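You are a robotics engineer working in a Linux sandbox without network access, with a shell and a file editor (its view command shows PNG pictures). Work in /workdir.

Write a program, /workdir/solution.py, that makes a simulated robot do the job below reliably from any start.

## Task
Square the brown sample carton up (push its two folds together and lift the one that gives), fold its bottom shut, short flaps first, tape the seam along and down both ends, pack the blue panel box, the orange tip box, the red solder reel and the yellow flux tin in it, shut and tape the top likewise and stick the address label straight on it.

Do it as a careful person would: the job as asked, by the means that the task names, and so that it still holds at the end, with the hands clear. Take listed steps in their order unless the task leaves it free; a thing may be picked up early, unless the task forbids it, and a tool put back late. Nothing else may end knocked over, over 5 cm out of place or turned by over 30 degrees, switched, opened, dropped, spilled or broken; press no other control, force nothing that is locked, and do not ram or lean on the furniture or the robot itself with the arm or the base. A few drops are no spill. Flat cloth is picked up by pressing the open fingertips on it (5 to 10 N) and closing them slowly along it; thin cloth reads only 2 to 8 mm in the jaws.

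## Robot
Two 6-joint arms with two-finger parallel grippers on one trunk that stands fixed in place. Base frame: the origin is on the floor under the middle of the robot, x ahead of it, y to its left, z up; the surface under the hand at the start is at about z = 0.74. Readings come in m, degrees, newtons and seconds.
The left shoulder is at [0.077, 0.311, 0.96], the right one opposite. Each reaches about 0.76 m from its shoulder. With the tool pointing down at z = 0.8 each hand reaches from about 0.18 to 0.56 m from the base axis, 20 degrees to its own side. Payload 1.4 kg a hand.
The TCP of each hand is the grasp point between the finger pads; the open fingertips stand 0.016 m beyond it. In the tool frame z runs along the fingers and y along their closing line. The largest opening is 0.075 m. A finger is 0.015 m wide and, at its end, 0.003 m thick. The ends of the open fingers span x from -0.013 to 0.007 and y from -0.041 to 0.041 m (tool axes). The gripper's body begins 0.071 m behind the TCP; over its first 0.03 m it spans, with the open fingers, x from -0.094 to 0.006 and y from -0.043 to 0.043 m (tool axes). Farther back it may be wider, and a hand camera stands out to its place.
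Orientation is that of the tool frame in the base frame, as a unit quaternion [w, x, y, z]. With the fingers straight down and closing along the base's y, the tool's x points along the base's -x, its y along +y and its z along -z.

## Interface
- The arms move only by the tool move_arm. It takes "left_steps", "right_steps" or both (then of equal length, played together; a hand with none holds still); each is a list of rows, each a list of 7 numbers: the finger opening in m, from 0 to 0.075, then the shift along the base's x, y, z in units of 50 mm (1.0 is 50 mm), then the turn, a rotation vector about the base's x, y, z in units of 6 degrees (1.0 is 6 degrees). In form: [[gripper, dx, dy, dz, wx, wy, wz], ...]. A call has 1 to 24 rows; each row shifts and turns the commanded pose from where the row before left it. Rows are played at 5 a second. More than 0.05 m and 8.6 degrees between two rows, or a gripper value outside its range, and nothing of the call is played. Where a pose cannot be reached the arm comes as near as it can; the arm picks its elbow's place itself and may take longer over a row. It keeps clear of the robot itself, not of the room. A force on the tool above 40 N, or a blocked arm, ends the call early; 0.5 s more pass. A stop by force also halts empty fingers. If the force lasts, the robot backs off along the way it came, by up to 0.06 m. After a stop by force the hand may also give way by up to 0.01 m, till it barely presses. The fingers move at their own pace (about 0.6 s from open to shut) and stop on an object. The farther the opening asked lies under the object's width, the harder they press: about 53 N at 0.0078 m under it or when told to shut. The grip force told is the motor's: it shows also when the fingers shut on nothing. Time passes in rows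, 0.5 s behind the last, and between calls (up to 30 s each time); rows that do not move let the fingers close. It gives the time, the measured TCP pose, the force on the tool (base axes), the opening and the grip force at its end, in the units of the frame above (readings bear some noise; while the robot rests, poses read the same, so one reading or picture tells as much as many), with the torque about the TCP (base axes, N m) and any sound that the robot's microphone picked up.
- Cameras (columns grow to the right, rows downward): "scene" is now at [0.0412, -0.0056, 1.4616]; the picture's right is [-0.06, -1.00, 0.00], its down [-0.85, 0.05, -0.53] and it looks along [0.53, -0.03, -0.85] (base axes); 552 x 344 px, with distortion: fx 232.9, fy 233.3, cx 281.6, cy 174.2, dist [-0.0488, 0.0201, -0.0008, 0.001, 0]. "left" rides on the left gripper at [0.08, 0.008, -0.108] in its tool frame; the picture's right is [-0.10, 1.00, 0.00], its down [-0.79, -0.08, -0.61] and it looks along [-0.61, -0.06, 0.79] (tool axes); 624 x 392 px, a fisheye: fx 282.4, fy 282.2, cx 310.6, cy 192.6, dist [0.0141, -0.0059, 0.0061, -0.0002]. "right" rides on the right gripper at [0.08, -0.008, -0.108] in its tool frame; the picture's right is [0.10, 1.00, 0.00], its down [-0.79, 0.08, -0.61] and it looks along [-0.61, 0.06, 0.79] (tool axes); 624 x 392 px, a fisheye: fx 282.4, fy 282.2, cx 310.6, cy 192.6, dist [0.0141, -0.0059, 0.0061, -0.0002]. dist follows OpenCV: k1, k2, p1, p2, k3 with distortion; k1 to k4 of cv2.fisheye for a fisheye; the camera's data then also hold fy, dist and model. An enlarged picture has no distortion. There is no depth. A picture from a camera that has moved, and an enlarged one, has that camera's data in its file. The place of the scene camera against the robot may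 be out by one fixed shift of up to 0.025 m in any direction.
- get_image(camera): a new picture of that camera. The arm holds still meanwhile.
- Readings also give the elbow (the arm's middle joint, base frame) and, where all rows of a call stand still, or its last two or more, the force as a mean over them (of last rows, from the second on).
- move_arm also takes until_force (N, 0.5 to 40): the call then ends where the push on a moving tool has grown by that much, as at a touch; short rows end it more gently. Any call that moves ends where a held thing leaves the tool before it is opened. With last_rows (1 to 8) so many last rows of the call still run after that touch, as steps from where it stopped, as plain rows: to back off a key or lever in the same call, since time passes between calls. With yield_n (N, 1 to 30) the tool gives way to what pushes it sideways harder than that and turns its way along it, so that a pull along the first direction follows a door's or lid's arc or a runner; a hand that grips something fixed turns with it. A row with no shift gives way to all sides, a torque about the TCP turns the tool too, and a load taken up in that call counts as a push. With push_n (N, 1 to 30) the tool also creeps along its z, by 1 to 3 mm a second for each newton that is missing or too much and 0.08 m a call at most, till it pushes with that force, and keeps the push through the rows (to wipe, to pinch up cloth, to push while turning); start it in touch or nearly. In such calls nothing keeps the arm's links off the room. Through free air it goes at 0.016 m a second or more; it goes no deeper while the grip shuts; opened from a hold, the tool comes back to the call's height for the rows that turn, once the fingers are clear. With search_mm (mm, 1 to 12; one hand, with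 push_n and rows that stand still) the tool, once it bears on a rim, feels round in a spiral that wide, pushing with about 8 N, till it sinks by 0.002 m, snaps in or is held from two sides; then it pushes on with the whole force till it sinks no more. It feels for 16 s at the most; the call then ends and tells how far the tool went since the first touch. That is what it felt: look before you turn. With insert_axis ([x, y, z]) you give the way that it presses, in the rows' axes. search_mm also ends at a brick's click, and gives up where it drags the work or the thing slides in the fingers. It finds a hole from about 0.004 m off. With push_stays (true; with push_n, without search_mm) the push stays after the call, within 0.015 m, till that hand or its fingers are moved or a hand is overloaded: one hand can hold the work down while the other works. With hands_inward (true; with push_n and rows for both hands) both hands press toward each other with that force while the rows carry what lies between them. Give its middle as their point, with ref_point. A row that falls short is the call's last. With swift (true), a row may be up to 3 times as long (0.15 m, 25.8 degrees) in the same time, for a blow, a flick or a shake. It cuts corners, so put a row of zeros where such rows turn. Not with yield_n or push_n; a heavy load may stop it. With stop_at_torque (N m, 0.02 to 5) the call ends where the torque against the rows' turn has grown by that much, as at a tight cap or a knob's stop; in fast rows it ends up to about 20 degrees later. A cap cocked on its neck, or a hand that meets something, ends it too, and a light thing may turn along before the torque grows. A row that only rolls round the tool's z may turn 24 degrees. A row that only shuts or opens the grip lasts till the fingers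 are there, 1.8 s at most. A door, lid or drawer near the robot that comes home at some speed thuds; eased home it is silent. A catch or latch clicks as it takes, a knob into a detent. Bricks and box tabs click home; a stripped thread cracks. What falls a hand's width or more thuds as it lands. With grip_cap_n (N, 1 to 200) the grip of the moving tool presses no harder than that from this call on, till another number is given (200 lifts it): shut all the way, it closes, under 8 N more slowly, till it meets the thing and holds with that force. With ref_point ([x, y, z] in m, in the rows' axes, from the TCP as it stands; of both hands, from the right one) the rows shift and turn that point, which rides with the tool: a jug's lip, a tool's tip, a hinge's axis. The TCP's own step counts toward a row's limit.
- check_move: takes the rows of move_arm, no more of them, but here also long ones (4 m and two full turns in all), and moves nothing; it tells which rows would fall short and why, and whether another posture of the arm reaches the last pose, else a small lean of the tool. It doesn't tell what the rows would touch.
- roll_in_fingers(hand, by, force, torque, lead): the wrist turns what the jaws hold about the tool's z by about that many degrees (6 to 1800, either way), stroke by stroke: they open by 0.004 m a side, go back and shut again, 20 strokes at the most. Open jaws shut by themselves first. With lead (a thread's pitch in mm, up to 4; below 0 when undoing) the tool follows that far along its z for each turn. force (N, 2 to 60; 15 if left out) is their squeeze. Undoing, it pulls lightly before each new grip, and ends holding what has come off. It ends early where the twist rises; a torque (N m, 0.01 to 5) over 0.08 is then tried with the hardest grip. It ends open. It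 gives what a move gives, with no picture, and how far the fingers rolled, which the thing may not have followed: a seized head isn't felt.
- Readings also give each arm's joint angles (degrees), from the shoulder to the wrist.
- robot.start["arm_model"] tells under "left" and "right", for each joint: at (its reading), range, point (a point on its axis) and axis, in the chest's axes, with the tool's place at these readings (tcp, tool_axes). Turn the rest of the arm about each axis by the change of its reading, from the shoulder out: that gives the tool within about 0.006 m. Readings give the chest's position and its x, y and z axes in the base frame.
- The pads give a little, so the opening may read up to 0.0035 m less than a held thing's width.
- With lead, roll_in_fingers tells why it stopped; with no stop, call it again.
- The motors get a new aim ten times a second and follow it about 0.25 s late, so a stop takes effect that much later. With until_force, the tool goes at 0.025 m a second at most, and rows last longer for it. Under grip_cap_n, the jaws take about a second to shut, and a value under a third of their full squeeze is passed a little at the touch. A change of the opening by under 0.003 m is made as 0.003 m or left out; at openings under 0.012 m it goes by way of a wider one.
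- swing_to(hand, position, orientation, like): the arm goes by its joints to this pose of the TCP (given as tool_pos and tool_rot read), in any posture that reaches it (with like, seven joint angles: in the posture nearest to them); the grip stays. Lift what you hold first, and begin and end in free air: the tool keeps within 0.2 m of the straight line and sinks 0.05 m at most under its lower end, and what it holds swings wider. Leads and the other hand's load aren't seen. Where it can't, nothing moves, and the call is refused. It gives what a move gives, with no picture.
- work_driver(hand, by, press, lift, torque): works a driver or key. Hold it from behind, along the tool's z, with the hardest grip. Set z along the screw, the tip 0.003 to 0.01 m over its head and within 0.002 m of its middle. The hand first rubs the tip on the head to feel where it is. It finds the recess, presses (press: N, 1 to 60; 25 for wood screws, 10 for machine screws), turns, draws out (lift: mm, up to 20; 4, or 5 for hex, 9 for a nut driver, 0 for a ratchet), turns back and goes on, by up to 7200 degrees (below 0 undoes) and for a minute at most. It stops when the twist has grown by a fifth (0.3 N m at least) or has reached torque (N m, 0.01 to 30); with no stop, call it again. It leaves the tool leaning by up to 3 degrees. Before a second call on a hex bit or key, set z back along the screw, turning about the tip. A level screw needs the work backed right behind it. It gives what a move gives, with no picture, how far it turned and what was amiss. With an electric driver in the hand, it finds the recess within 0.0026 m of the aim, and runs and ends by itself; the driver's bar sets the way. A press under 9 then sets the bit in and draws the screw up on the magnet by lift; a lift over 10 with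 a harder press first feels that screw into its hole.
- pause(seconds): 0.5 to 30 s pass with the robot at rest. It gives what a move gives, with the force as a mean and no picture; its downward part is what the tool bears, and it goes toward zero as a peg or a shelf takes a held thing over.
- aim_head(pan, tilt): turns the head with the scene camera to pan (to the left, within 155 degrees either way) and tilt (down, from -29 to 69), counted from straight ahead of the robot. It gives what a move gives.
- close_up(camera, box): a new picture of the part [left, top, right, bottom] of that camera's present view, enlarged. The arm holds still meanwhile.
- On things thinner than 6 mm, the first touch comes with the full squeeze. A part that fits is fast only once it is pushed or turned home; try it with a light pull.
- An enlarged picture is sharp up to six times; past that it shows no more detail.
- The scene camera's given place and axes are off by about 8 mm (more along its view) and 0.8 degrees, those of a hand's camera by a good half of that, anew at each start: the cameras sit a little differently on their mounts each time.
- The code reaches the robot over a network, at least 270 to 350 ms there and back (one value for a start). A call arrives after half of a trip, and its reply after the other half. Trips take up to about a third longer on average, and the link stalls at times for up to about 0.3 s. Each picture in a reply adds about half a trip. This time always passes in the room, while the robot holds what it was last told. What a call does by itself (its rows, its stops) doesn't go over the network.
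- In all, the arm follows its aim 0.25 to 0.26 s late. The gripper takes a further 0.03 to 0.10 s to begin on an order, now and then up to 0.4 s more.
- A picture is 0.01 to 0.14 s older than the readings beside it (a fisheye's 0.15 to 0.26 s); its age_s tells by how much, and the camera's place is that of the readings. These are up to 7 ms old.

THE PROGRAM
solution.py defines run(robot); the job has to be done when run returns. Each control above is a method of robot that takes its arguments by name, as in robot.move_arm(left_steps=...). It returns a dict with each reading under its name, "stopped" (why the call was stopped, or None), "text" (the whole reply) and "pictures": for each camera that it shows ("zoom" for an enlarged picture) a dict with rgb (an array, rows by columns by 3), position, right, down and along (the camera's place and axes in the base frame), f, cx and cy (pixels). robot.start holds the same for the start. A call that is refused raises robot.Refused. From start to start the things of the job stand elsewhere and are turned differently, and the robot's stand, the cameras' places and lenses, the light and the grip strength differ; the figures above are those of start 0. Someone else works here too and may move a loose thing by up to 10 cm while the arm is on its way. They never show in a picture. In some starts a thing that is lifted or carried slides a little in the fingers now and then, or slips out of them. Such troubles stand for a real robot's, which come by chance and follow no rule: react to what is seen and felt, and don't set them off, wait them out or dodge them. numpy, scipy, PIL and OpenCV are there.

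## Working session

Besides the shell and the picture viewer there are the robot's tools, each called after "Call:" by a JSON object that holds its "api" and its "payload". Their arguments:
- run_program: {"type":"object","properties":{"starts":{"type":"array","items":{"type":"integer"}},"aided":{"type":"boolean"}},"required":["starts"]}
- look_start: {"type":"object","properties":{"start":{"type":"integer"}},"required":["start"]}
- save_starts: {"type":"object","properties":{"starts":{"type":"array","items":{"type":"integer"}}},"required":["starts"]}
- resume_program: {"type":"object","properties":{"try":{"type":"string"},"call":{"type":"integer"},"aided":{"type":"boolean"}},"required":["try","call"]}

Start 0 reads:
t: 0.0
left_tool_pos: [0.2611, 0.463, 0.9841]
left_tool_rot: [-0.001, 0.0, 1.0, 0.004]
left_ft_force: [0.6, -0.2, 0.0]
left_wrist_torque: [0.03, 0.01, 0.02]
left_gripper_width: 0.0751
left_grip_force: 0.0
left_joint angles: [-33.4, 4.6, 0.0, 98.9, 76.3, 90.5, -33.3]
left_elbow: [0.095, 0.3229, 1.223]
right_tool_pos: [0.2632, -0.4638, 0.9942]
right_tool_rot: [0.0, 0.001, 1.0, -0.006]
right_ft_force: [-0.3, 0.4, 0.4]
right_wrist_torque: [-0.01, -0.01, 0.03]
right_gripper_width: 0.0751
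right_grip_force: 0.2
right_joint angles: [-33.2, 5.0, 0.0, 96.2, 78.4, 90.5, -33.2]
right_elbow: [0.096, -0.324, 1.2229]
chest position: [-0.0001, -0.0001, 0.96]
chest axes: [[1.0, -0.0004, 0.0], [0.0004, 1.0, 0.0], [0.0, 0.0, 1.0]]
head pan, tilt: [-3.6, 58.2]
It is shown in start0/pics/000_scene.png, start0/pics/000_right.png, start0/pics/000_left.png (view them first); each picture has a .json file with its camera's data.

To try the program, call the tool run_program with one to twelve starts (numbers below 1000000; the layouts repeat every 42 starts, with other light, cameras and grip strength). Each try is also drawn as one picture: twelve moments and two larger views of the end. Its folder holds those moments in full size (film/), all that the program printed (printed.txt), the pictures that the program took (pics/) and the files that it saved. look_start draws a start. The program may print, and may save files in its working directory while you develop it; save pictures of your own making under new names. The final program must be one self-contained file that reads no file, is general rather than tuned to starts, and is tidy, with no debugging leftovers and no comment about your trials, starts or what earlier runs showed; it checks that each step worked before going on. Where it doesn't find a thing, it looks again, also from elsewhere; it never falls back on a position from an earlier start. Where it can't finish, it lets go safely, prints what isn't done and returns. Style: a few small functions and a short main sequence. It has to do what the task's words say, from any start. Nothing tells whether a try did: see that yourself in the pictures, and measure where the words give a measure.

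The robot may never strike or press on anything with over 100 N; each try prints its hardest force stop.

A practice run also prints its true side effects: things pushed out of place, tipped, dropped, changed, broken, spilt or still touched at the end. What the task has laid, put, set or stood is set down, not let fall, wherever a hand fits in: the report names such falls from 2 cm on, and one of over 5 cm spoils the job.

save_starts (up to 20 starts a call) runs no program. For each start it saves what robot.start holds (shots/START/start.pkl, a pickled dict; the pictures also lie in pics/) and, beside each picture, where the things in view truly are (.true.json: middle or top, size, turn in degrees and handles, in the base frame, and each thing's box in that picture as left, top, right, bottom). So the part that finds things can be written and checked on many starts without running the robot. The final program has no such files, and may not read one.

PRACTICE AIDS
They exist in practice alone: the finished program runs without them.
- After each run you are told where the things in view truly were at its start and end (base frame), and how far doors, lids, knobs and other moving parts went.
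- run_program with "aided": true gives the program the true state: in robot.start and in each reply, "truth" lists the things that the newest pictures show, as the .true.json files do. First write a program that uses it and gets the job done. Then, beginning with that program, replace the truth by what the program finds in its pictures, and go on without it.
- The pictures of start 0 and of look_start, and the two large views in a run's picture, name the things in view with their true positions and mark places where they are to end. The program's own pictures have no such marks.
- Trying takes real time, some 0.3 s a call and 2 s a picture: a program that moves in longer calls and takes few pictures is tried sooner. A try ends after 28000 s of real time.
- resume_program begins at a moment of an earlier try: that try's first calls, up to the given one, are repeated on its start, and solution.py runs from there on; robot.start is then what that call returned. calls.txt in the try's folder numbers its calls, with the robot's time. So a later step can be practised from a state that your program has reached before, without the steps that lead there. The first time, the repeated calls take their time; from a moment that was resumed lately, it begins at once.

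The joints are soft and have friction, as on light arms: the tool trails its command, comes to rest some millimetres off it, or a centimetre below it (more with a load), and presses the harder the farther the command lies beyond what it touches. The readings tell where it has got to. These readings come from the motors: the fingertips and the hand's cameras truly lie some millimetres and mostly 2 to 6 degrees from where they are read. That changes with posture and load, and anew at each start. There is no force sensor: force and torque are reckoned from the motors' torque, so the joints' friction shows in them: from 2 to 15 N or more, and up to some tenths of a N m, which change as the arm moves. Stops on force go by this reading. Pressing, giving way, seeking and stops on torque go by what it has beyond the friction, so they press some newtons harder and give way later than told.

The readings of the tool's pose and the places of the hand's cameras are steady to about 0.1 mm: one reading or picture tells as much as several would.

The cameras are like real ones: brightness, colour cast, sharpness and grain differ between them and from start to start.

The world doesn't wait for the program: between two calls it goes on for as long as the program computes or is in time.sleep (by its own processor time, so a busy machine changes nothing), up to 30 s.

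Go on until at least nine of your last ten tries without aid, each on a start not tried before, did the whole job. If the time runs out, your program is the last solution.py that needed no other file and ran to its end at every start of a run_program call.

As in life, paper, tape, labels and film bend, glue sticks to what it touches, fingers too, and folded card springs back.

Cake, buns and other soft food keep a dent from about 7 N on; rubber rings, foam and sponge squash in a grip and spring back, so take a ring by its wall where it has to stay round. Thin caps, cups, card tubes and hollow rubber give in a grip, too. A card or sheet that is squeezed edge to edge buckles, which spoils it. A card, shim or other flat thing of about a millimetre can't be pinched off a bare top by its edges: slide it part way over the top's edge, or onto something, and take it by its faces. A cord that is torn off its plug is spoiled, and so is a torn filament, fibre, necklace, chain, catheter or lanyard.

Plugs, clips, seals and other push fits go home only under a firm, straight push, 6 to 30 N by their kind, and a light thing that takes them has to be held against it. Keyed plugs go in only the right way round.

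```bash
cd /workdir; ls -laR . | head -50; cat start0/pics/*.json; nproc; free -g; python3 -c "import cv2, scipy, numpy; print(cv2.__version__, scipy.__version__, numpy.__version__)"
```

```text
.:
total 16
drwxr-xr-x  4 agent agent 4096 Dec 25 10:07 .
drwxr-xr-x 22 root  root  4096 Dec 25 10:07 ..
drwxr-xr-x  2 agent agent 4096 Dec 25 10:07 pics
drwxr-xr-x  3 agent agent 4096 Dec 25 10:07 start0

./pics:
total 8
drwxr-xr-x 2 agent agent 4096 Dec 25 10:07 .
drwxr-xr-x 4 agent agent 4096 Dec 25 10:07 ..

./start0:
total 12
drwxr-xr-x 3 agent agent 4096 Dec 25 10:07 .
drwxr-xr-x 4 agent agent 4096 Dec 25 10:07 ..
drwxr-xr-x 2 agent agent 4096 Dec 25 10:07 pics

./start0/pics:
total 980
drwxr-xr-x 2 agent agent   4096 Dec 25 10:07 .
drwxr-xr-x 3 agent agent   4096 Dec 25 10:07 ..
-rw-r--r-- 1 agent agent    274 Jan  1  1970 000_left.json
-rw-r--r-- 1 agent agent 311384 Jan  1  1970 000_left.png
-rw-r--r-- 1 agent agent    276 Jan  1  1970 000_right.json
-rw-r--r-- 1 agent agent 364938 Jan  1  1970 000_right.png
-rw-r--r-- 1 agent agent    276 Jan  1  1970 000_scene.json
-rw-r--r-- 1 agent agent 296114 Jan  1  1970 000_scene.png
{"position": [0.1816, 0.4707, 1.0924], "right": [0.0978, 0.9952, 0.0081], "down": [0.7887, -0.0825, 0.6091], "along": [0.6069, -0.0532, -0.793], "f": 282.4, "cx": 310.6, "cy": 192.6, "fy": 282.2, "dist": [0.0141, -0.0059, 0.0061, -0.0002], "model": "fisheye", "age_s": 0.25}{"position": [0.1827, -0.4698, 1.1017], "right": [-0.0955, 0.9954, -0.0126], "down": [0.7877, 0.0833, 0.6105], "along": [0.6086, 0.0484, -0.7919], "f": 282.4, "cx": 310.6, "cy": 192.6, "fy": 282.2, "dist": [0.0141, -0.0059, 0.0061, -0.0002], "model": "fisheye", "age_s": 0.25}{"position": [0.0412, -0.0056, 1.4616], "right": [-0.0635, -0.998, 0.0], "down": [-0.8479, 0.054, -0.5274],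 "along": [0.5264, -0.0335, -0.8496], "f": 232.9, "cx": 281.6, "cy": 174.2, "fy": 233.3, "dist": [-0.0488, 0.0201, -0.0008, 0.001, 0], "model": "radial", "age_s": 0.027}2
               total        used        free      shared  buff/cache   available
Mem:               3           0           3           0           0           3
Swap:              0           0           0
4.12.0 1.16.1 2.3.5
```

View /workdir/start0/pics/000_scene.png

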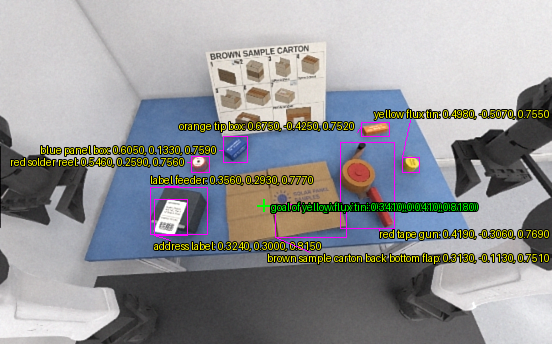

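View /workdir/start0/pics/000_right.png

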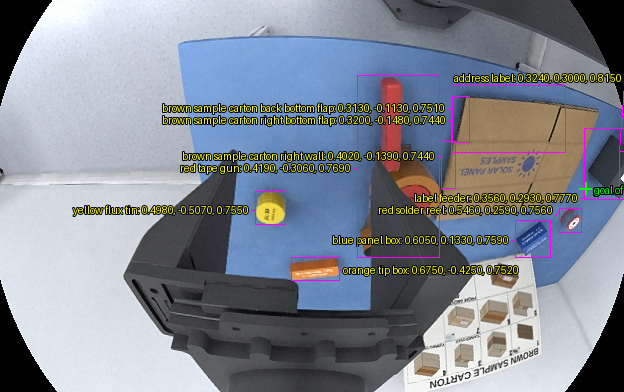

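View /workdir/start0/pics/000_left.png

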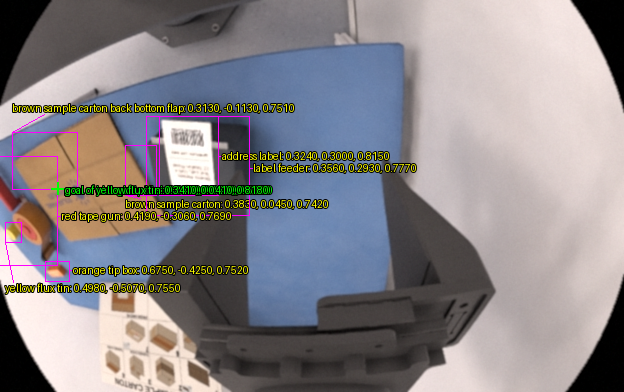

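Call:
{"api": "save_starts", "payload": {"starts": [0,1,2,3,4,5,6,7,8,9,10,11,12,13,14,15,16,17,18,19]}}

```text
shots/0: start.pkl, pics/000_scene.true.json, pics/000_right.true.json, pics/000_left.true.json
shots/1: start.pkl, pics/000_scene.true.json, pics/000_right.true.json, pics/000_left.true.json
shots/2: start.pkl, pics/000_scene.true.json, pics/000_right.true.json, pics/000_left.true.json
shots/3: start.pkl, pics/000_scene.true.json, pics/000_right.true.json, pics/000_left.true.json
shots/4: start.pkl, pics/000_scene.true.json, pics/000_right.true.json, pics/000_left.true.json
shots/5: start.pkl, pics/000_scene.true.json, pics/000_right.true.json, pics/000_left.true.json
shots/6: start.pkl, pics/000_scene.true.json, pics/000_right.true.json, pics/000_left.true.json
shots/7: start.pkl, pics/000_scene.true.json, pics/000_right.true.json, pics/000_left.true.json
shots/8: start.pkl, pics/000_scene.true.json, pics/000_right.true.json, pics/000_left.true.json
shots/9: start.pkl, pics/000_scene.true.json, pics/000_right.true.json, pics/000_left.true.json
shots/10: start.pkl, pics/000_scene.true.json, pics/000_right.true.json, pics/000_left.true.json
shots/11: start.pkl, pics/000_scene.true.json, pics/000_right.true.json, pics/000_left.true.json
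shots/12: start.pkl, pics/000_scene.true.json, pics/000_right.true.json, pics/000_left.true.json
shots/13: start.pkl, pics/000_scene.true.json, pics/000_right.true.json, pics/000_left.true.json
shots/14: start.pkl, pics/000_scene.true.json, pics/000_right.true.json, pics/000_left.true.json
shots/15: start.pkl, pics/000_scene.true.json, pics/000_right.true.json, pics/000_left.true.json
shots/16: start.pkl, pics/000_scene.true.json, pics/000_right.true.json, pics/000_left.true.json
shots/17: start.pkl, pics/000_scene.true.json, pics/000_right.true.json, pics/000_left.true.json
shots/18: start.pkl, pics/000_scene.true.json, pics/000_right.true.json, pics/000_left.true.json
shots/19: start.pkl, pics/000_scene.true.json, pics/000_right.true.json, pics/000_left.true.json
```

```bash
cd /workdir; cat > solution.py <<'EOF'
import numpy as np
def run(robot):
    s=robot.start
    print({k:v for k,v in s.items() if k not in('pictures',)})
    for box in ([200,35,340,140],[205,38,275,90],[260,38,335,90],[205,80,275,140],[260,80,335,140],[330,130,410,235],[140,175,220,245],[215,150,355,245]):
        r=robot.close_up(camera='scene',box=box)
        print(r['text'], r['pictures'].keys(), r['pictures']['zoom']['rgb'].shape)
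EOF
```

```text
(no output)
```

Call:
{"api": "run_program", "payload": {"starts": [0], "aided": true}}

```text
start 0: the program ran to its end; ended at 4 s after 8 calls; force stops 0; side effects: none; picture: runs/002_start0/film.png
truly, at the start (base frame, m): brown sample carton middle [0.383, 0.045, 0.742], turned -84.0 degrees; blue panel box middle [0.605, 0.133, 0.759], turned -42.0 degrees; brown sample carton inside top [0.341, 0.041, 0.818], turned -84.0 degrees; orange tip box middle [0.675, -0.425, 0.752], turned 100.0 degrees; red solder reel middle [0.546, 0.259, 0.756], turned 84.0 degrees; yellow flux tin middle [0.498, -0.507, 0.755], turned 174.0 degrees; address label middle [0.324, 0.3, 0.815], turned -103.0 degrees; label feeder middle [0.356, 0.293, 0.777], turned -103.0 degrees; red tape gun middle [0.419, -0.306, 0.769], turned 10.0 degrees; brown sample carton right bottom flap middle [0.32, -0.148, 0.744], turned to -0.0 degrees (shut 90.0, open 0.0); brown sample carton back bottom flap middle [0.313, -0.113, 0.751], turned to 0.0 degrees (shut 90.0, open 0.0); brown sample carton right wall middle [0.402, -0.139, 0.744], turned to 2.0 degrees (shut 90.0, open 0.0)
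truly, at the end (base frame, m): brown sample carton middle [0.383, 0.045, 0.742], turned -84.0 degrees; blue panel box middle [0.605, 0.133, 0.759], turned -42.0 degrees; brown sample carton inside top [0.341, 0.041, 0.818], turned -84.0 degrees; orange tip box middle [0.675, -0.425, 0.752], turned 100.0 degrees; red solder reel middle [0.546, 0.259, 0.756], turned 84.0 degrees; yellow flux tin middle [0.498, -0.507, 0.755], turned 174.0 degrees; address label middle [0.324, 0.3, 0.815], turned -103.0 degrees; label feeder middle [0.356, 0.293, 0.777], turned -103.0 degrees; red tape gun middle [0.419, -0.306, 0.769], turned 10.0 degrees; brown sample carton right bottom flap middle [0.32, -0.148, 0.744], turned to -0.0 degrees (shut 90.0, open 0.0); brown sample carton back bottom flap middle [0.313, -0.113, 0.751], turned to 0.0 degrees (shut 90.0, open 0.0); brown sample carton right wall middle [0.402, -0.139, 0.744], turned to 2.0 degrees (shut 90.0, open 0.0)
truly, parts that move: brown sample carton right bottom flap turns from 90 (shut) to 0 (open) degrees: -0 at the start, -0 to -0 on the way, -0 at the end; brown sample carton back bottom flap turns from 90 (shut) to 0 (open) degrees: 0 at the start, 0 to 0 on the way, 0 at the end; brown sample carton right wall turns from 90 (shut) to 0 (open) degrees: 2 at the start, 2 to 2 on the way, 2 at the end
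arton back bottom flap', 'centre': [0.313, -0.113, 0.751], 'handles': [[0.287, -0.152, 0.751]], 'moves': 'turns', 'axis': [0.1, -0.99, 0.0], 'pivot': [0.351, -0.109, 0.751], 'now': 0.0, 'shut_open': [90.0, 0.0]}, {'name': 'brown sample carton right wall', 'centre': [0.402, -0.139, 0.744], 'moves': 'turns', 'axis': [-0.99, -0.1, 0.0], 'pivot': [0.394, -0.064, 0.743], 'now': 2.0, 'shut_open': [90.0, 0.0]}], 'arm_model': {'left': {'at': [-33.37, 4.6, 0.0, 98.87, 76.33, 90.48, -33.31], 'range': [[-148.0, 173.0], [-88.0, 118.0], [0.0, 0.0], [2.0, 175.0], [-88.0, 88.0], [2.0, 178.0], [-118.0, 118.0]], 'point': [[0.06, 0.3, -0.0409], [0.0767, 0.311, 0.0], [0.0767, 0.311, 0.0], [0.0944, 0.3226, 0.2632], [0.305, 0.4614, 0.2644], [0.3382, 0.4833, 0.1906], [0.3052, 0.4619, 0.1551]], 'axis': [[0.0, 0.0, -1.0], [-0.5501, 0.8351, 0.0], [0.0, 0.0, 0.0], [-0.5501, 0.8351, 0.0], [-0.5501, 0.8351, 0.0], [0.8351, 0.5501, 0.0035], [0.0017, -0.009, 1.0]], 'slides': [False, False, False, False, False, False, False], 'tcp': [0.2609, 0.463, 0.0242], 'tool_axes': [[-1.0, -0.0011, 0.0017], [-0.001, 1.0, 0.009], [-0.0017, 0.009, -1.0]]}, 'right': {'at': [-33.21, 5.01, 0.0, 96.17, 78.44, 90.54, -33.16], 'range': [[-148.0, 173.0], [-88.0, 118.0], [0.0, 0.0], [2.0, 175.0], [-88.0, 88.0], [2.0, 178.0], [-118.0, 118.0]], 'point': [[0.06, -0.3, -0.0409], [0.0767, -0.3109, 0.0], [0.0767, -0.3109, 0.0], [0.096, -0.3236, 0.263], [0.3069, -0.4616, 0.2744], [0.3403, -0.4835, 0.2006], [0.3073, -0.4623, 0.1651]], 'axis': [[0.0, 0.0, 1.0], [0.5477, 0.8367, 0.0], [0.0, 0.0, 0.0], [0.5477, 0.8367, 0.0], [0.5477, 0.8367, 0.0], [-0.8367, 0.5477, -0.0066], [0.0004, -0.0116, -0.9999]], 'slides': [False, False, False, False, False, False, False], 'tcp': [0.2633, -0.4637, 0.0341], 'tool_axes': [[-1.0, 0.0008, -0.0004],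 [0.0008, 0.9999, -0.0116], [0.0004, -0.0116, -0.9999]]}}}
3.23 times; it has an f, cx and cy of its own dict_keys(['zoom']) (347, 552, 3)
6.43 times; it has an f, cx and cy of its own dict_keys(['zoom']) (347, 552, 3)
6.48 times; it has an f, cx and cy of its own dict_keys(['zoom']) (347, 552, 3)
5.69 times; it has an f, cx and cy of its own dict_keys(['zoom']) (347, 552, 3)
5.72 times; it has an f, cx and cy of its own dict_keys(['zoom']) (347, 552, 3)
3.26 times; it has an f, cx and cy of its own dict_keys(['zoom']) (347, 552, 3)
4.85 times; it has an f, cx and cy of its own dict_keys(['zoom']) (347, 552, 3)
3.63 times; it has an f, cx and cy of its own dict_keys(['zoom']) (347, 552, 3)
```

```bash
cd /workdir; ls -R runs | head -80; cat runs/002_start0/calls.txt; head -c 6000 runs/002_start0/printed.txt; cat shots/0/pics/000_scene.true.json
```

```text
runs:
002_start0

runs/002_start0:
calls.txt
film
film.png
pics
printed.txt
solution.py

runs/002_start0/film:
00_0s.png
01_0s.png
02_0s.png
03_0s.png
04_0s.png
05_0s.png
06_4s.png
07_4s.png
08_4s.png
09_4s.png
10_4s.png
11_4s.png

runs/002_start0/pics:
000_left.json
000_left.png
000_right.json
000_right.png
000_scene.json
000_scene.png
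001_zoom.json
001_zoom.png
002_zoom.json
002_zoom.png
003_zoom.json
003_zoom.png
004_zoom.json
004_zoom.png
005_zoom.json
005_zoom.png
006_zoom.json
006_zoom.png
007_zoom.json
007_zoom.png
008_zoom.json
008_zoom.png
1 0.2 s close_up
2 0.7 s close_up
3 1.2 s close_up
4 1.8 s close_up
5 2.4 s close_up
6 2.9 s close_up
7 3.4 s close_up
8 3.9 s close_up
{'stopped': None, 'text': 't: 0.0\nleft_tool_pos: [0.2611, 0.463, 0.9841]\nleft_tool_rot: [-0.001, 0.0, 1.0, 0.004]\nleft_ft_force: [0.6, -0.2, 0.0]\nleft_wrist_torque: [0.03, 0.01, 0.02]\nleft_gripper_width: 0.0751\nleft_grip_force: 0.0\nleft_joint angles: [-33.4, 4.6, 0.0, 98.9, 76.3, 90.5, -33.3]\nleft_elbow: [0.095, 0.3229, 1.223]\nright_tool_pos: [0.2632, -0.4638, 0.9942]\nright_tool_rot: [0.0, 0.001, 1.0, -0.006]\nright_ft_force: [-0.3, 0.4, 0.4]\nright_wrist_torque: [-0.01, -0.01, 0.03]\nright_gripper_width: 0.0751\nright_grip_force: 0.2\nright_joint angles: [-33.2, 5.0, 0.0, 96.2, 78.4, 90.5, -33.2]\nright_elbow: [0.096, -0.324, 1.2229]\nchest position: [-0.0001, -0.0001, 0.96]\nchest axes: [[1.0, -0.0004, 0.0], [0.0004, 1.0, 0.0], [0.0, 0.0, 1.0]]\nhead pan, tilt: [-3.6, 58.2]', 't': 0.0, 'left_tool_pos': [0.2611, 0.463, 0.9841], 'left_tool_rot': [-0.001, 0.0, 1.0, 0.004], 'left_ft_force': [0.6, -0.2, 0.0], 'left_wrist_torque': [0.03, 0.01, 0.02], 'left_gripper_width': 0.0751, 'left_grip_force': 0.0, 'left_joint angles': [-33.4, 4.6, 0.0, 98.9, 76.3, 90.5, -33.3], 'left_elbow': [0.095, 0.3229, 1.223], 'right_tool_pos': [0.2632, -0.4638, 0.9942], 'right_tool_rot': [0.0, 0.001, 1.0, -0.006], 'right_ft_force': [-0.3, 0.4, 0.4], 'right_wrist_torque': [-0.01, -0.01, 0.03], 'right_gripper_width': 0.0751, 'right_grip_force': 0.2, 'right_joint angles': [-33.2, 5.0, 0.0, 96.2, 78.4, 90.5, -33.2], 'right_elbow': [0.096, -0.324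, 1.2229], 'chest position': [-0.0001, -0.0001, 0.96], 'chest axes': [[1.0, -0.0004, 0.0], [0.0004, 1.0, 0.0], [0.0, 0.0, 1.0]], 'head pan, tilt': [-3.6, 58.2], 'truth': [{'name': 'brown sample carton', 'centre': [0.383, 0.045, 0.742], 'size': [0.22, 0.096, 0.004], 'yaw': -84.0, 'tilt': 0, 'foot_top_z': [0.74, 0.743]}, {'name': 'blue panel box', 'centre': [0.605, 0.133, 0.759], 'size': [0.08, 0.046, 0.038], 'yaw': -42.0, 'tilt': 0, 'foot_top_z': [0.74, 0.778]}, {'name': 'brown sample carton inside', 'top': [0.341, 0.041, 0.818], 'size': [0.208, 0.138], 'yaw': -84.0}, {'name': 'orange tip box', 'centre': [0.675, -0.425, 0.752], 'size': [0.1, 0.032, 0.024], 'yaw': 100.0, 'tilt': 0, 'foot_top_z': [0.74, 0.764]}, {'name': 'red solder reel', 'centre': [0.546, 0.259, 0.756], 'size': [0.052, 0.052, 0.032], 'yaw': 84.0, 'tilt': 0, 'foot_top_z': [0.74, 0.772]}, {'name': 'yellow flux tin', 'centre': [0.498, -0.507, 0.755], 'size': [0.048, 0.048, 0.03], 'yaw': 174.0, 'tilt': 0, 'foot_top_z': [0.74, 0.77]}, {'name': 'address label', 'centre': [0.324, 0.3, 0.815], 'size': [0.062, 0.1, 0.0], 'yaw': -103.0, 'tilt': 0, 'foot_top_z': [0.814, 0.816]}, {'name': 'label feeder', 'centre': [0.356, 0.293, 0.777], 'size': [0.12, 0.118, 0.075], 'yaw': -103.0, 'tilt': 0, 'foot_top_z': [0.74, 0.815]}, {'name': 'red tape gun', 'centre': [0.419, -0.306, 0.769], 'size': [0.307, 0.125, 0.058], 'yaw': 10.0, 'tilt': 0, 'foot_top_z': [0.74, 0.798], 'handles': [[0.33, -0.339, 0.769]]}, {'name': 'brown sample carton right bottom flap', 'centre': [0.32, -0.148, 0.744], 'handles': [[0.288, -0.127, 0.744]], 'moves': 'turns', 'axis': [-0.1, 0.99, -0.03], 'pivot': [0.358, -0.144, 0.744], 'now': -0.0, 'shut_open': [90.0, 0.0]}, {'name': 'brown sample carton back bottom flap', 'centre': [0.313, -0.113, 0.751], 'handles':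 [[0.287, -0.152, 0.751]], 'moves': 'turns', 'axis': [0.1, -0.99, 0.0], 'pivot': [0.351, -0.109, 0.751], 'now': 0.0, 'shut_open': [90.0, 0.0]}, {'name': 'brown sample carton right wall', 'centre': [0.402, -0.139, 0.744], 'moves': 'turns', 'axis': [-0.99, -0.1, 0.0], 'pivot': [0.394, -0.064, 0.743], 'now': 2.0, 'shut_open': [90.0, 0.0]}], 'arm_model': {'left': {'at': [-33.37, 4.6, 0.0, 98.87, 76.33, 90.48, -33.31], 'range': [[-148.0, 173.0], [-88.0, 118.0], [0.0, 0.0], [2.0, 175.0], [-88.0, 88.0], [2.0, 178.0], [-118.0, 118.0]], 'point': [[0.06, 0.3, -0.0409], [0.0767, 0.311, 0.0], [0.0767, 0.311, 0.0], [0.0944, 0.3226, 0.2632], [0.305, 0.4614, 0.2644], [0.3382, 0.4833, 0.1906], [0.3052, 0.4619, 0.1551]], 'axis': [[0.0, 0.0, -1.0], [-0.5501, 0.8351, 0.0], [0.0, 0.0, 0.0], [-0.5501, 0.8351, 0.0], [-0.5501, 0.8351, 0.0], [0.8351, 0.5501, 0.0035], [0.0017, -0.009, 1.0]], 'slides': [False, False, False, False, False, False, False], 'tcp': [0.2609, 0.463, 0.0242], 'tool_axes': [[-1.0, -0.0011, 0.0017], [-0.001, 1.0, 0.009], [-0.0017, 0.009, -1.0]]}, 'right': {'at': [-33.21, 5.01, 0.0, 96.17, 78.44, 90.54, -33.16], 'range': [[-148.0, 173.0], [-88.0, 118.0], [0.0, 0.0], [2.0, 175.0], [-88.0, 88.0], [2.0, 178.0], [-118.0, 118.0]], 'point': [[0.06, -0.3, -0.0409], [0.0767, -0.3109, 0.0], [0.0767, -0.3109, 0.0], [0.096, -0.3236, 0.263], [0.3069, -0.4616, 0.2744], [0.3403, -0.4835, 0.2006], [0.3073, -0.4623, 0.1651]], 'axis': [[0.0, 0.0, 1.0], [0.5477, 0.8367, 0.0], [0.0, 0.0, 0.0], [0.5477, 0.8367, 0.0], [0.5477, 0.8367, 0.0], [-0.8367, 0.5477, -0.0066], [0.0004, -0.0116, -0.9999]], 'slides': [False, False, False, False, False, False, False], 'tcp': [0.2633, -0.4637, 0.0341], 'tool_axes': [[-1.0, 0.0008, -0.0004], [0.0008, 0.9999, -0.0116], [0.0004, -0.0116, -0.9999]]}}}
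3.23 times; it has an f, cx and cy of its own dict_keys(['zoom']) (347, 552, 3)
6.43 times; it has an f, cx and cy of its own dict_keys(['zoom']) (347, 552, 3)
6.48 times; it has an f, cx and cy of its own dict_keys(['zoom']) (347, 552, 3)
5.69 times; it has an f, cx and cy of its own dict_keys(['zoom']) (347, 552, 3)
5.72 times; it has an f, cx and cy of its own dict_keys(['zoom']) (347, 552, 3)
3.26 times; it has an f, cx and cy of its own dict_keys(['zoom']) (347, 552, 3)
4.85 times; it has an f, cx and cy of its own dict_keys(['zoom']) (347, 552, 3)
3.63 times; it has an f, cx and cy of its own dict_keys(['zoom']) (347, 552, 3)
{"time_s": 0.0, "things": [{"name": "brown sample carton", "centre": [0.383, 0.045, 0.742], "size": [0.22, 0.096, 0.004], "yaw": -84.0, "tilt": 0, "foot_top_z": [0.74, 0.743]}, {"name": "blue panel box", "centre": [0.605, 0.133, 0.759], "size": [0.08, 0.046, 0.038], "yaw": -42.0, "tilt": 0, "foot_top_z": [0.74, 0.778], "box": [223, 136, 247, 162]}, {"name": "brown sample carton inside", "top": [0.341, 0.041, 0.818], "size": [0.208, 0.138], "yaw": -84.0}, {"name": "orange tip box", "centre": [0.675, -0.425, 0.752], "size": [0.1, 0.032, 0.024], "yaw": 100.0, "tilt": 0, "foot_top_z": [0.74, 0.764], "box": [361, 122, 389, 136]}, {"name": "red solder reel", "centre": [0.546, 0.259, 0.756], "size": [0.052, 0.052, 0.032], "yaw": 84.0, "tilt": 0, "foot_top_z": [0.74, 0.772], "box": [191, 156, 209, 172]}, {"name": "yellow flux tin", "centre": [0.498, -0.507, 0.755], "size": [0.048, 0.048, 0.03], "yaw": 174.0, "tilt": 0, "foot_top_z": [0.74, 0.77], "box": [402, 157, 419, 172]}, {"name": "address label", "centre": [0.324, 0.3, 0.815], "size": [0.062, 0.1, 0.0], "yaw": -103.0, "tilt": 0, "foot_top_z": [0.814, 0.816], "box": [154, 199, 187, 235]}, {"name":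 "label feeder", "centre": [0.356, 0.293, 0.777], "size": [0.12, 0.118, 0.075], "yaw": -103.0, "tilt": 0, "foot_top_z": [0.74, 0.815], "box": [150, 187, 207, 234]}, {"name": "red tape gun", "centre": [0.419, -0.306, 0.769], "size": [0.307, 0.125, 0.058], "yaw": 10.0, "tilt": 0, "foot_top_z": [0.74, 0.798], "handles": [[0.33, -0.339, 0.769]], "box": [340, 142, 394, 228]}, {"name": "brown sample carton right bottom flap", "centre": [0.32, -0.148, 0.744], "handles": [[0.288, -0.127, 0.744]], "moves": "turns", "axis": [-0.1, 0.99, -0.03], "pivot": [0.358, -0.144, 0.744], "now": -0.0, "shut_open": [90.0, 0.0]}, {"name": "brown sample carton back bottom flap", "centre": [0.313, -0.113, 0.751], "handles": [[0.287, -0.152, 0.751]], "moves": "turns", "axis": [0.1, -0.99, 0.0], "pivot": [0.351, -0.109, 0.751], "now": 0.0, "shut_open": [90.0, 0.0], "box": [275, 204, 346, 237]}, {"name": "brown sample carton right wall", "centre": [0.402, -0.139, 0.744], "moves": "turns", "axis": [-0.99, -0.1, 0.0], "pivot": [0.394, -0.064, 0.743], "now": 2.0, "shut_open": [90.0, 0.0]}]}
```

View /workdir/runs/002_start0/film.png

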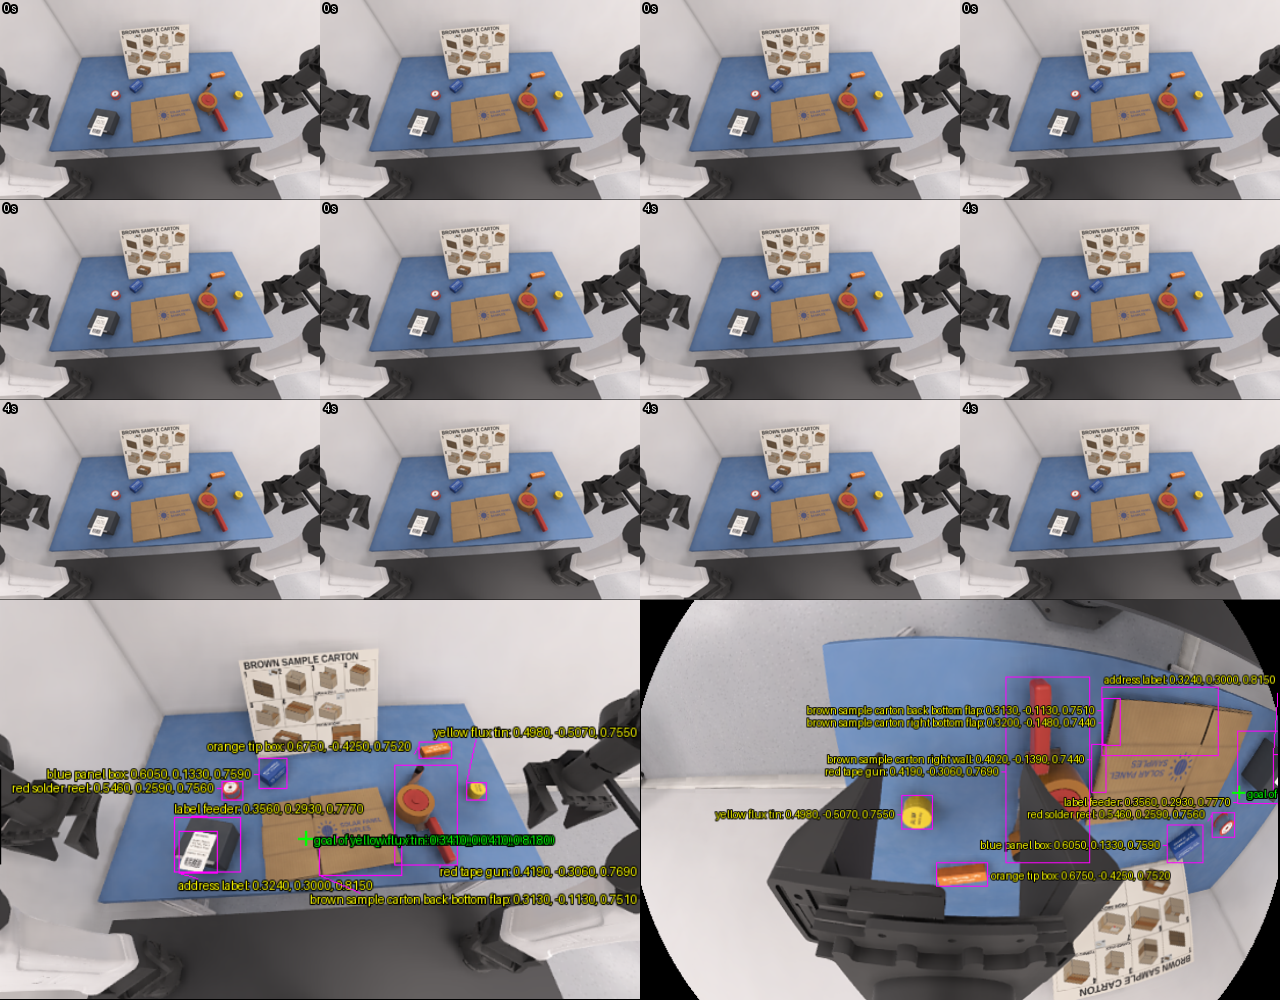

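```bash
cd /workdir; mkdir -p dev view; cat > dev/tile.py <<'EOF'
import sys, cv2, numpy as np, glob, os
def tile(files, out, cols=2, w=None, label=True):
    ims=[]
    for f in files:
        im=cv2.imread(f)
        if w: im=cv2.resize(im,(w,int(im.shape[0]*w/im.shape[1])),interpolation=cv2.INTER_CUBIC if w>im.shape[1] else cv2.INTER_AREA)
        if label:
            t=os.path.basename(f)[:-4]
            if 'shots' in f: t=f.split('/')[1]
            cv2.putText(im,t,(3,13),0,0.45,(0,0,0),3); cv2.putText(im,t,(3,13),0,0.45,(0,255,255),1)
        ims.append(im)
    H=max(i.shape[0] for i in ims); W=max(i.shape[1] for i in ims)
    rows=(len(ims)+cols-1)//cols
    o=np.zeros((rows*H,cols*W,3),np.uint8)
    for k,i in enumerate(ims):
        o[k//cols*H:k//cols*H+i.shape[0],k%cols*W:k%cols*W+i.shape[1]]=i
    cv2.imwrite(out,o)
if __name__=='__main__':
    out=sys.argv[1]; cols=int(sys.argv[2]); w=int(sys.argv[3]) or None
    tile(sys.argv[4:],out,cols,w)
EOF
python3 dev/tile.py view/a.png 2 800 runs/002_start0/pics/00[2-5]_zoom.png; python3 dev/tile.py view/b.png 2 800 runs/002_start0/pics/00[1678]_zoom.png
```

```text
(no output)
```

View /workdir/view/a.png

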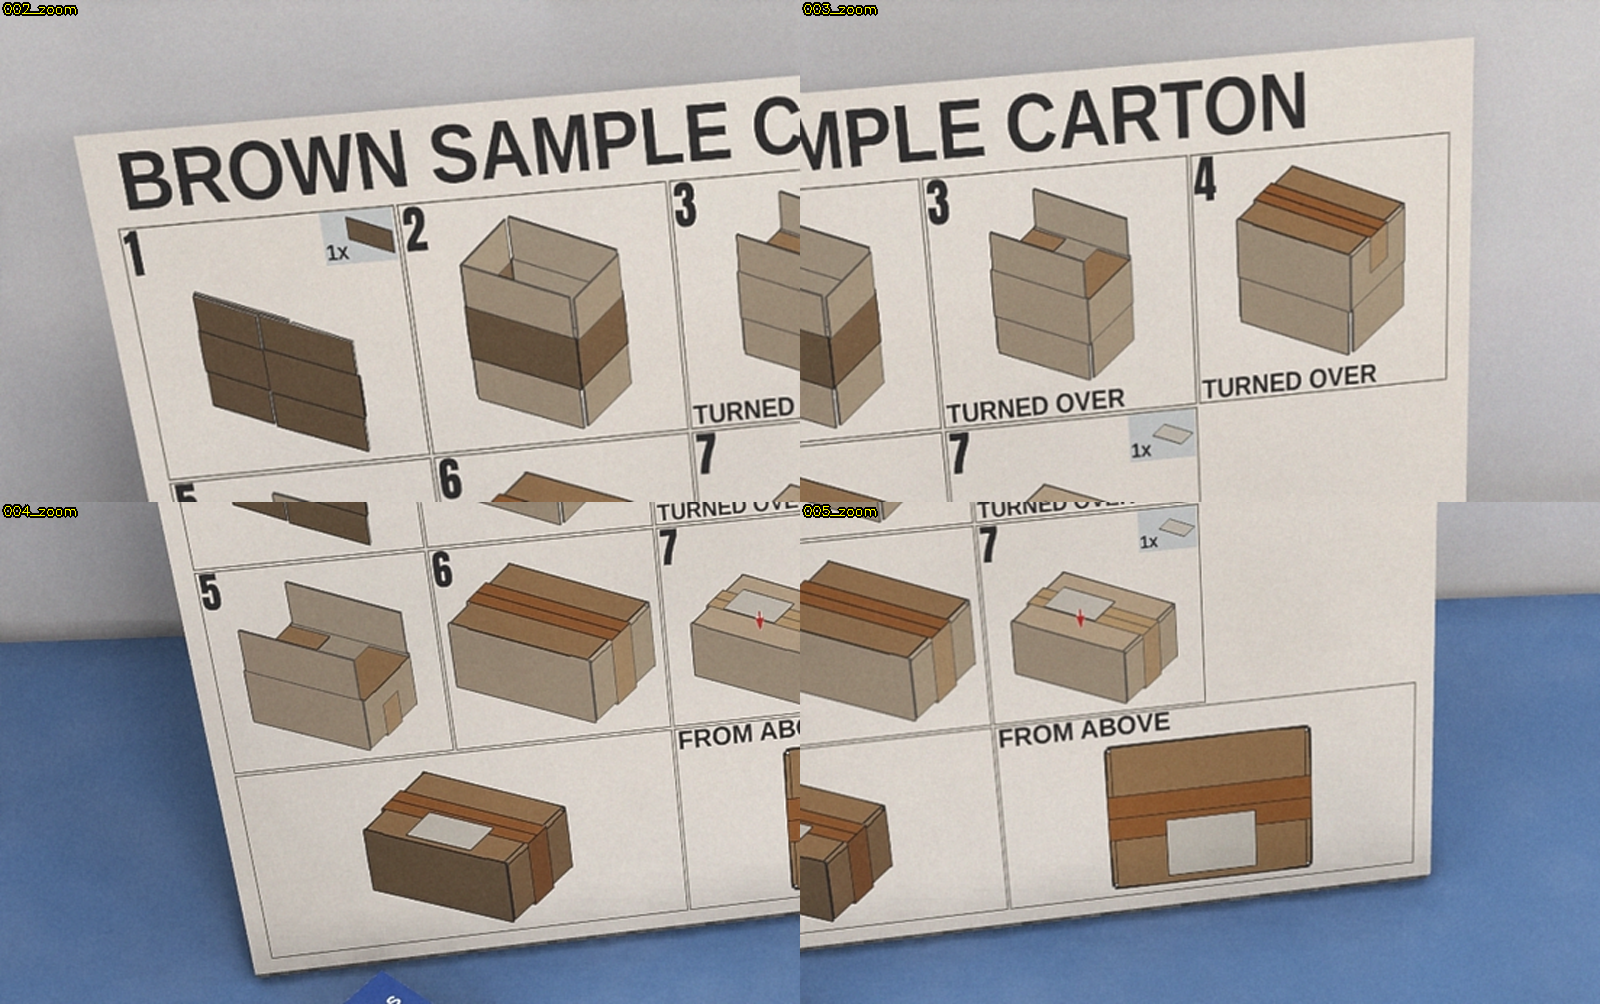

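View /workdir/view/b.png

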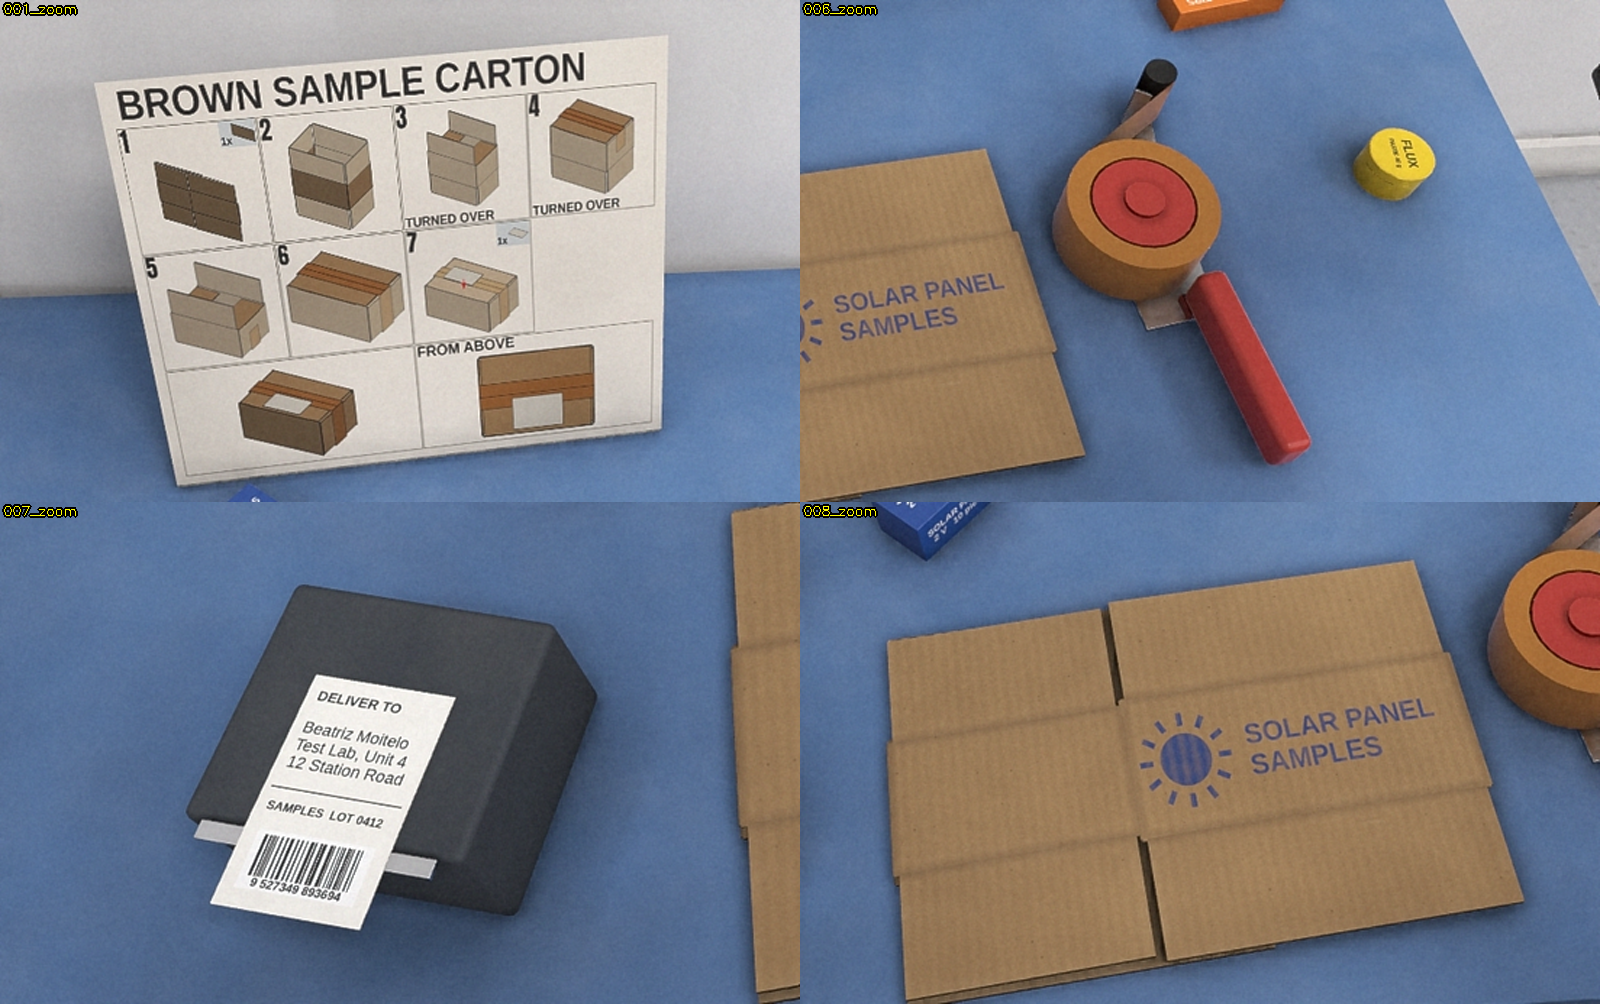

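```bash
cd /workdir; python3 - <<'EOF'
import json,glob,pickle,cv2,numpy as np
ims=[]
for s in range(20):
    d={}
    for c in('scene','left','right'):
        for t in json.load(open(f'shots/{s}/pics/000_{c}.true.json'))['things']: d[t['name']]=t
    st=pickle.load(open(f'shots/{s}/start.pkl','rb'))
    def f(n):
        t=d.get(n)
        if not t: return '-'
        return '%.2f,%.2f,%d'%(t['centre'][0],t['centre'][1],t['yaw'])
    c=d['brown sample carton']
    print(s,c['centre'],c['size'],c['yaw'],d['brown sample carton inside']['size'],'| gun',f('red tape gun'),'| fd',f('label feeder'),'|',f('blue panel box'),f('orange tip box'),f('red solder reel'),f('yellow flux tin'))
    ims.append(cv2.resize(st['pictures']['scene']['rgb'][30:280,70:470,::-1],(400,250)))
    cv2.putText(ims[-1],str(s),(3,20),0,0.7,(0,0,255),2)
cv2.imwrite('view/a.png',np.vstack([np.hstack(ims[i*4:i*4+4]) for i in range(5)]))
print(st.keys(), st['pictures']['scene'].keys())
EOF
```

```text
0 [0.383, 0.045, 0.742] [0.22, 0.096, 0.004] -84.0 [0.208, 0.138] | gun 0.42,-0.31,10 | fd 0.36,0.29,-103 | 0.60,0.13,-42 0.68,-0.42,100 0.55,0.26,84 0.50,-0.51,174Traceback (most recent call last):
  File "<stdin>", line 12, in <module>
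KeyError: 'brown sample carton'
```

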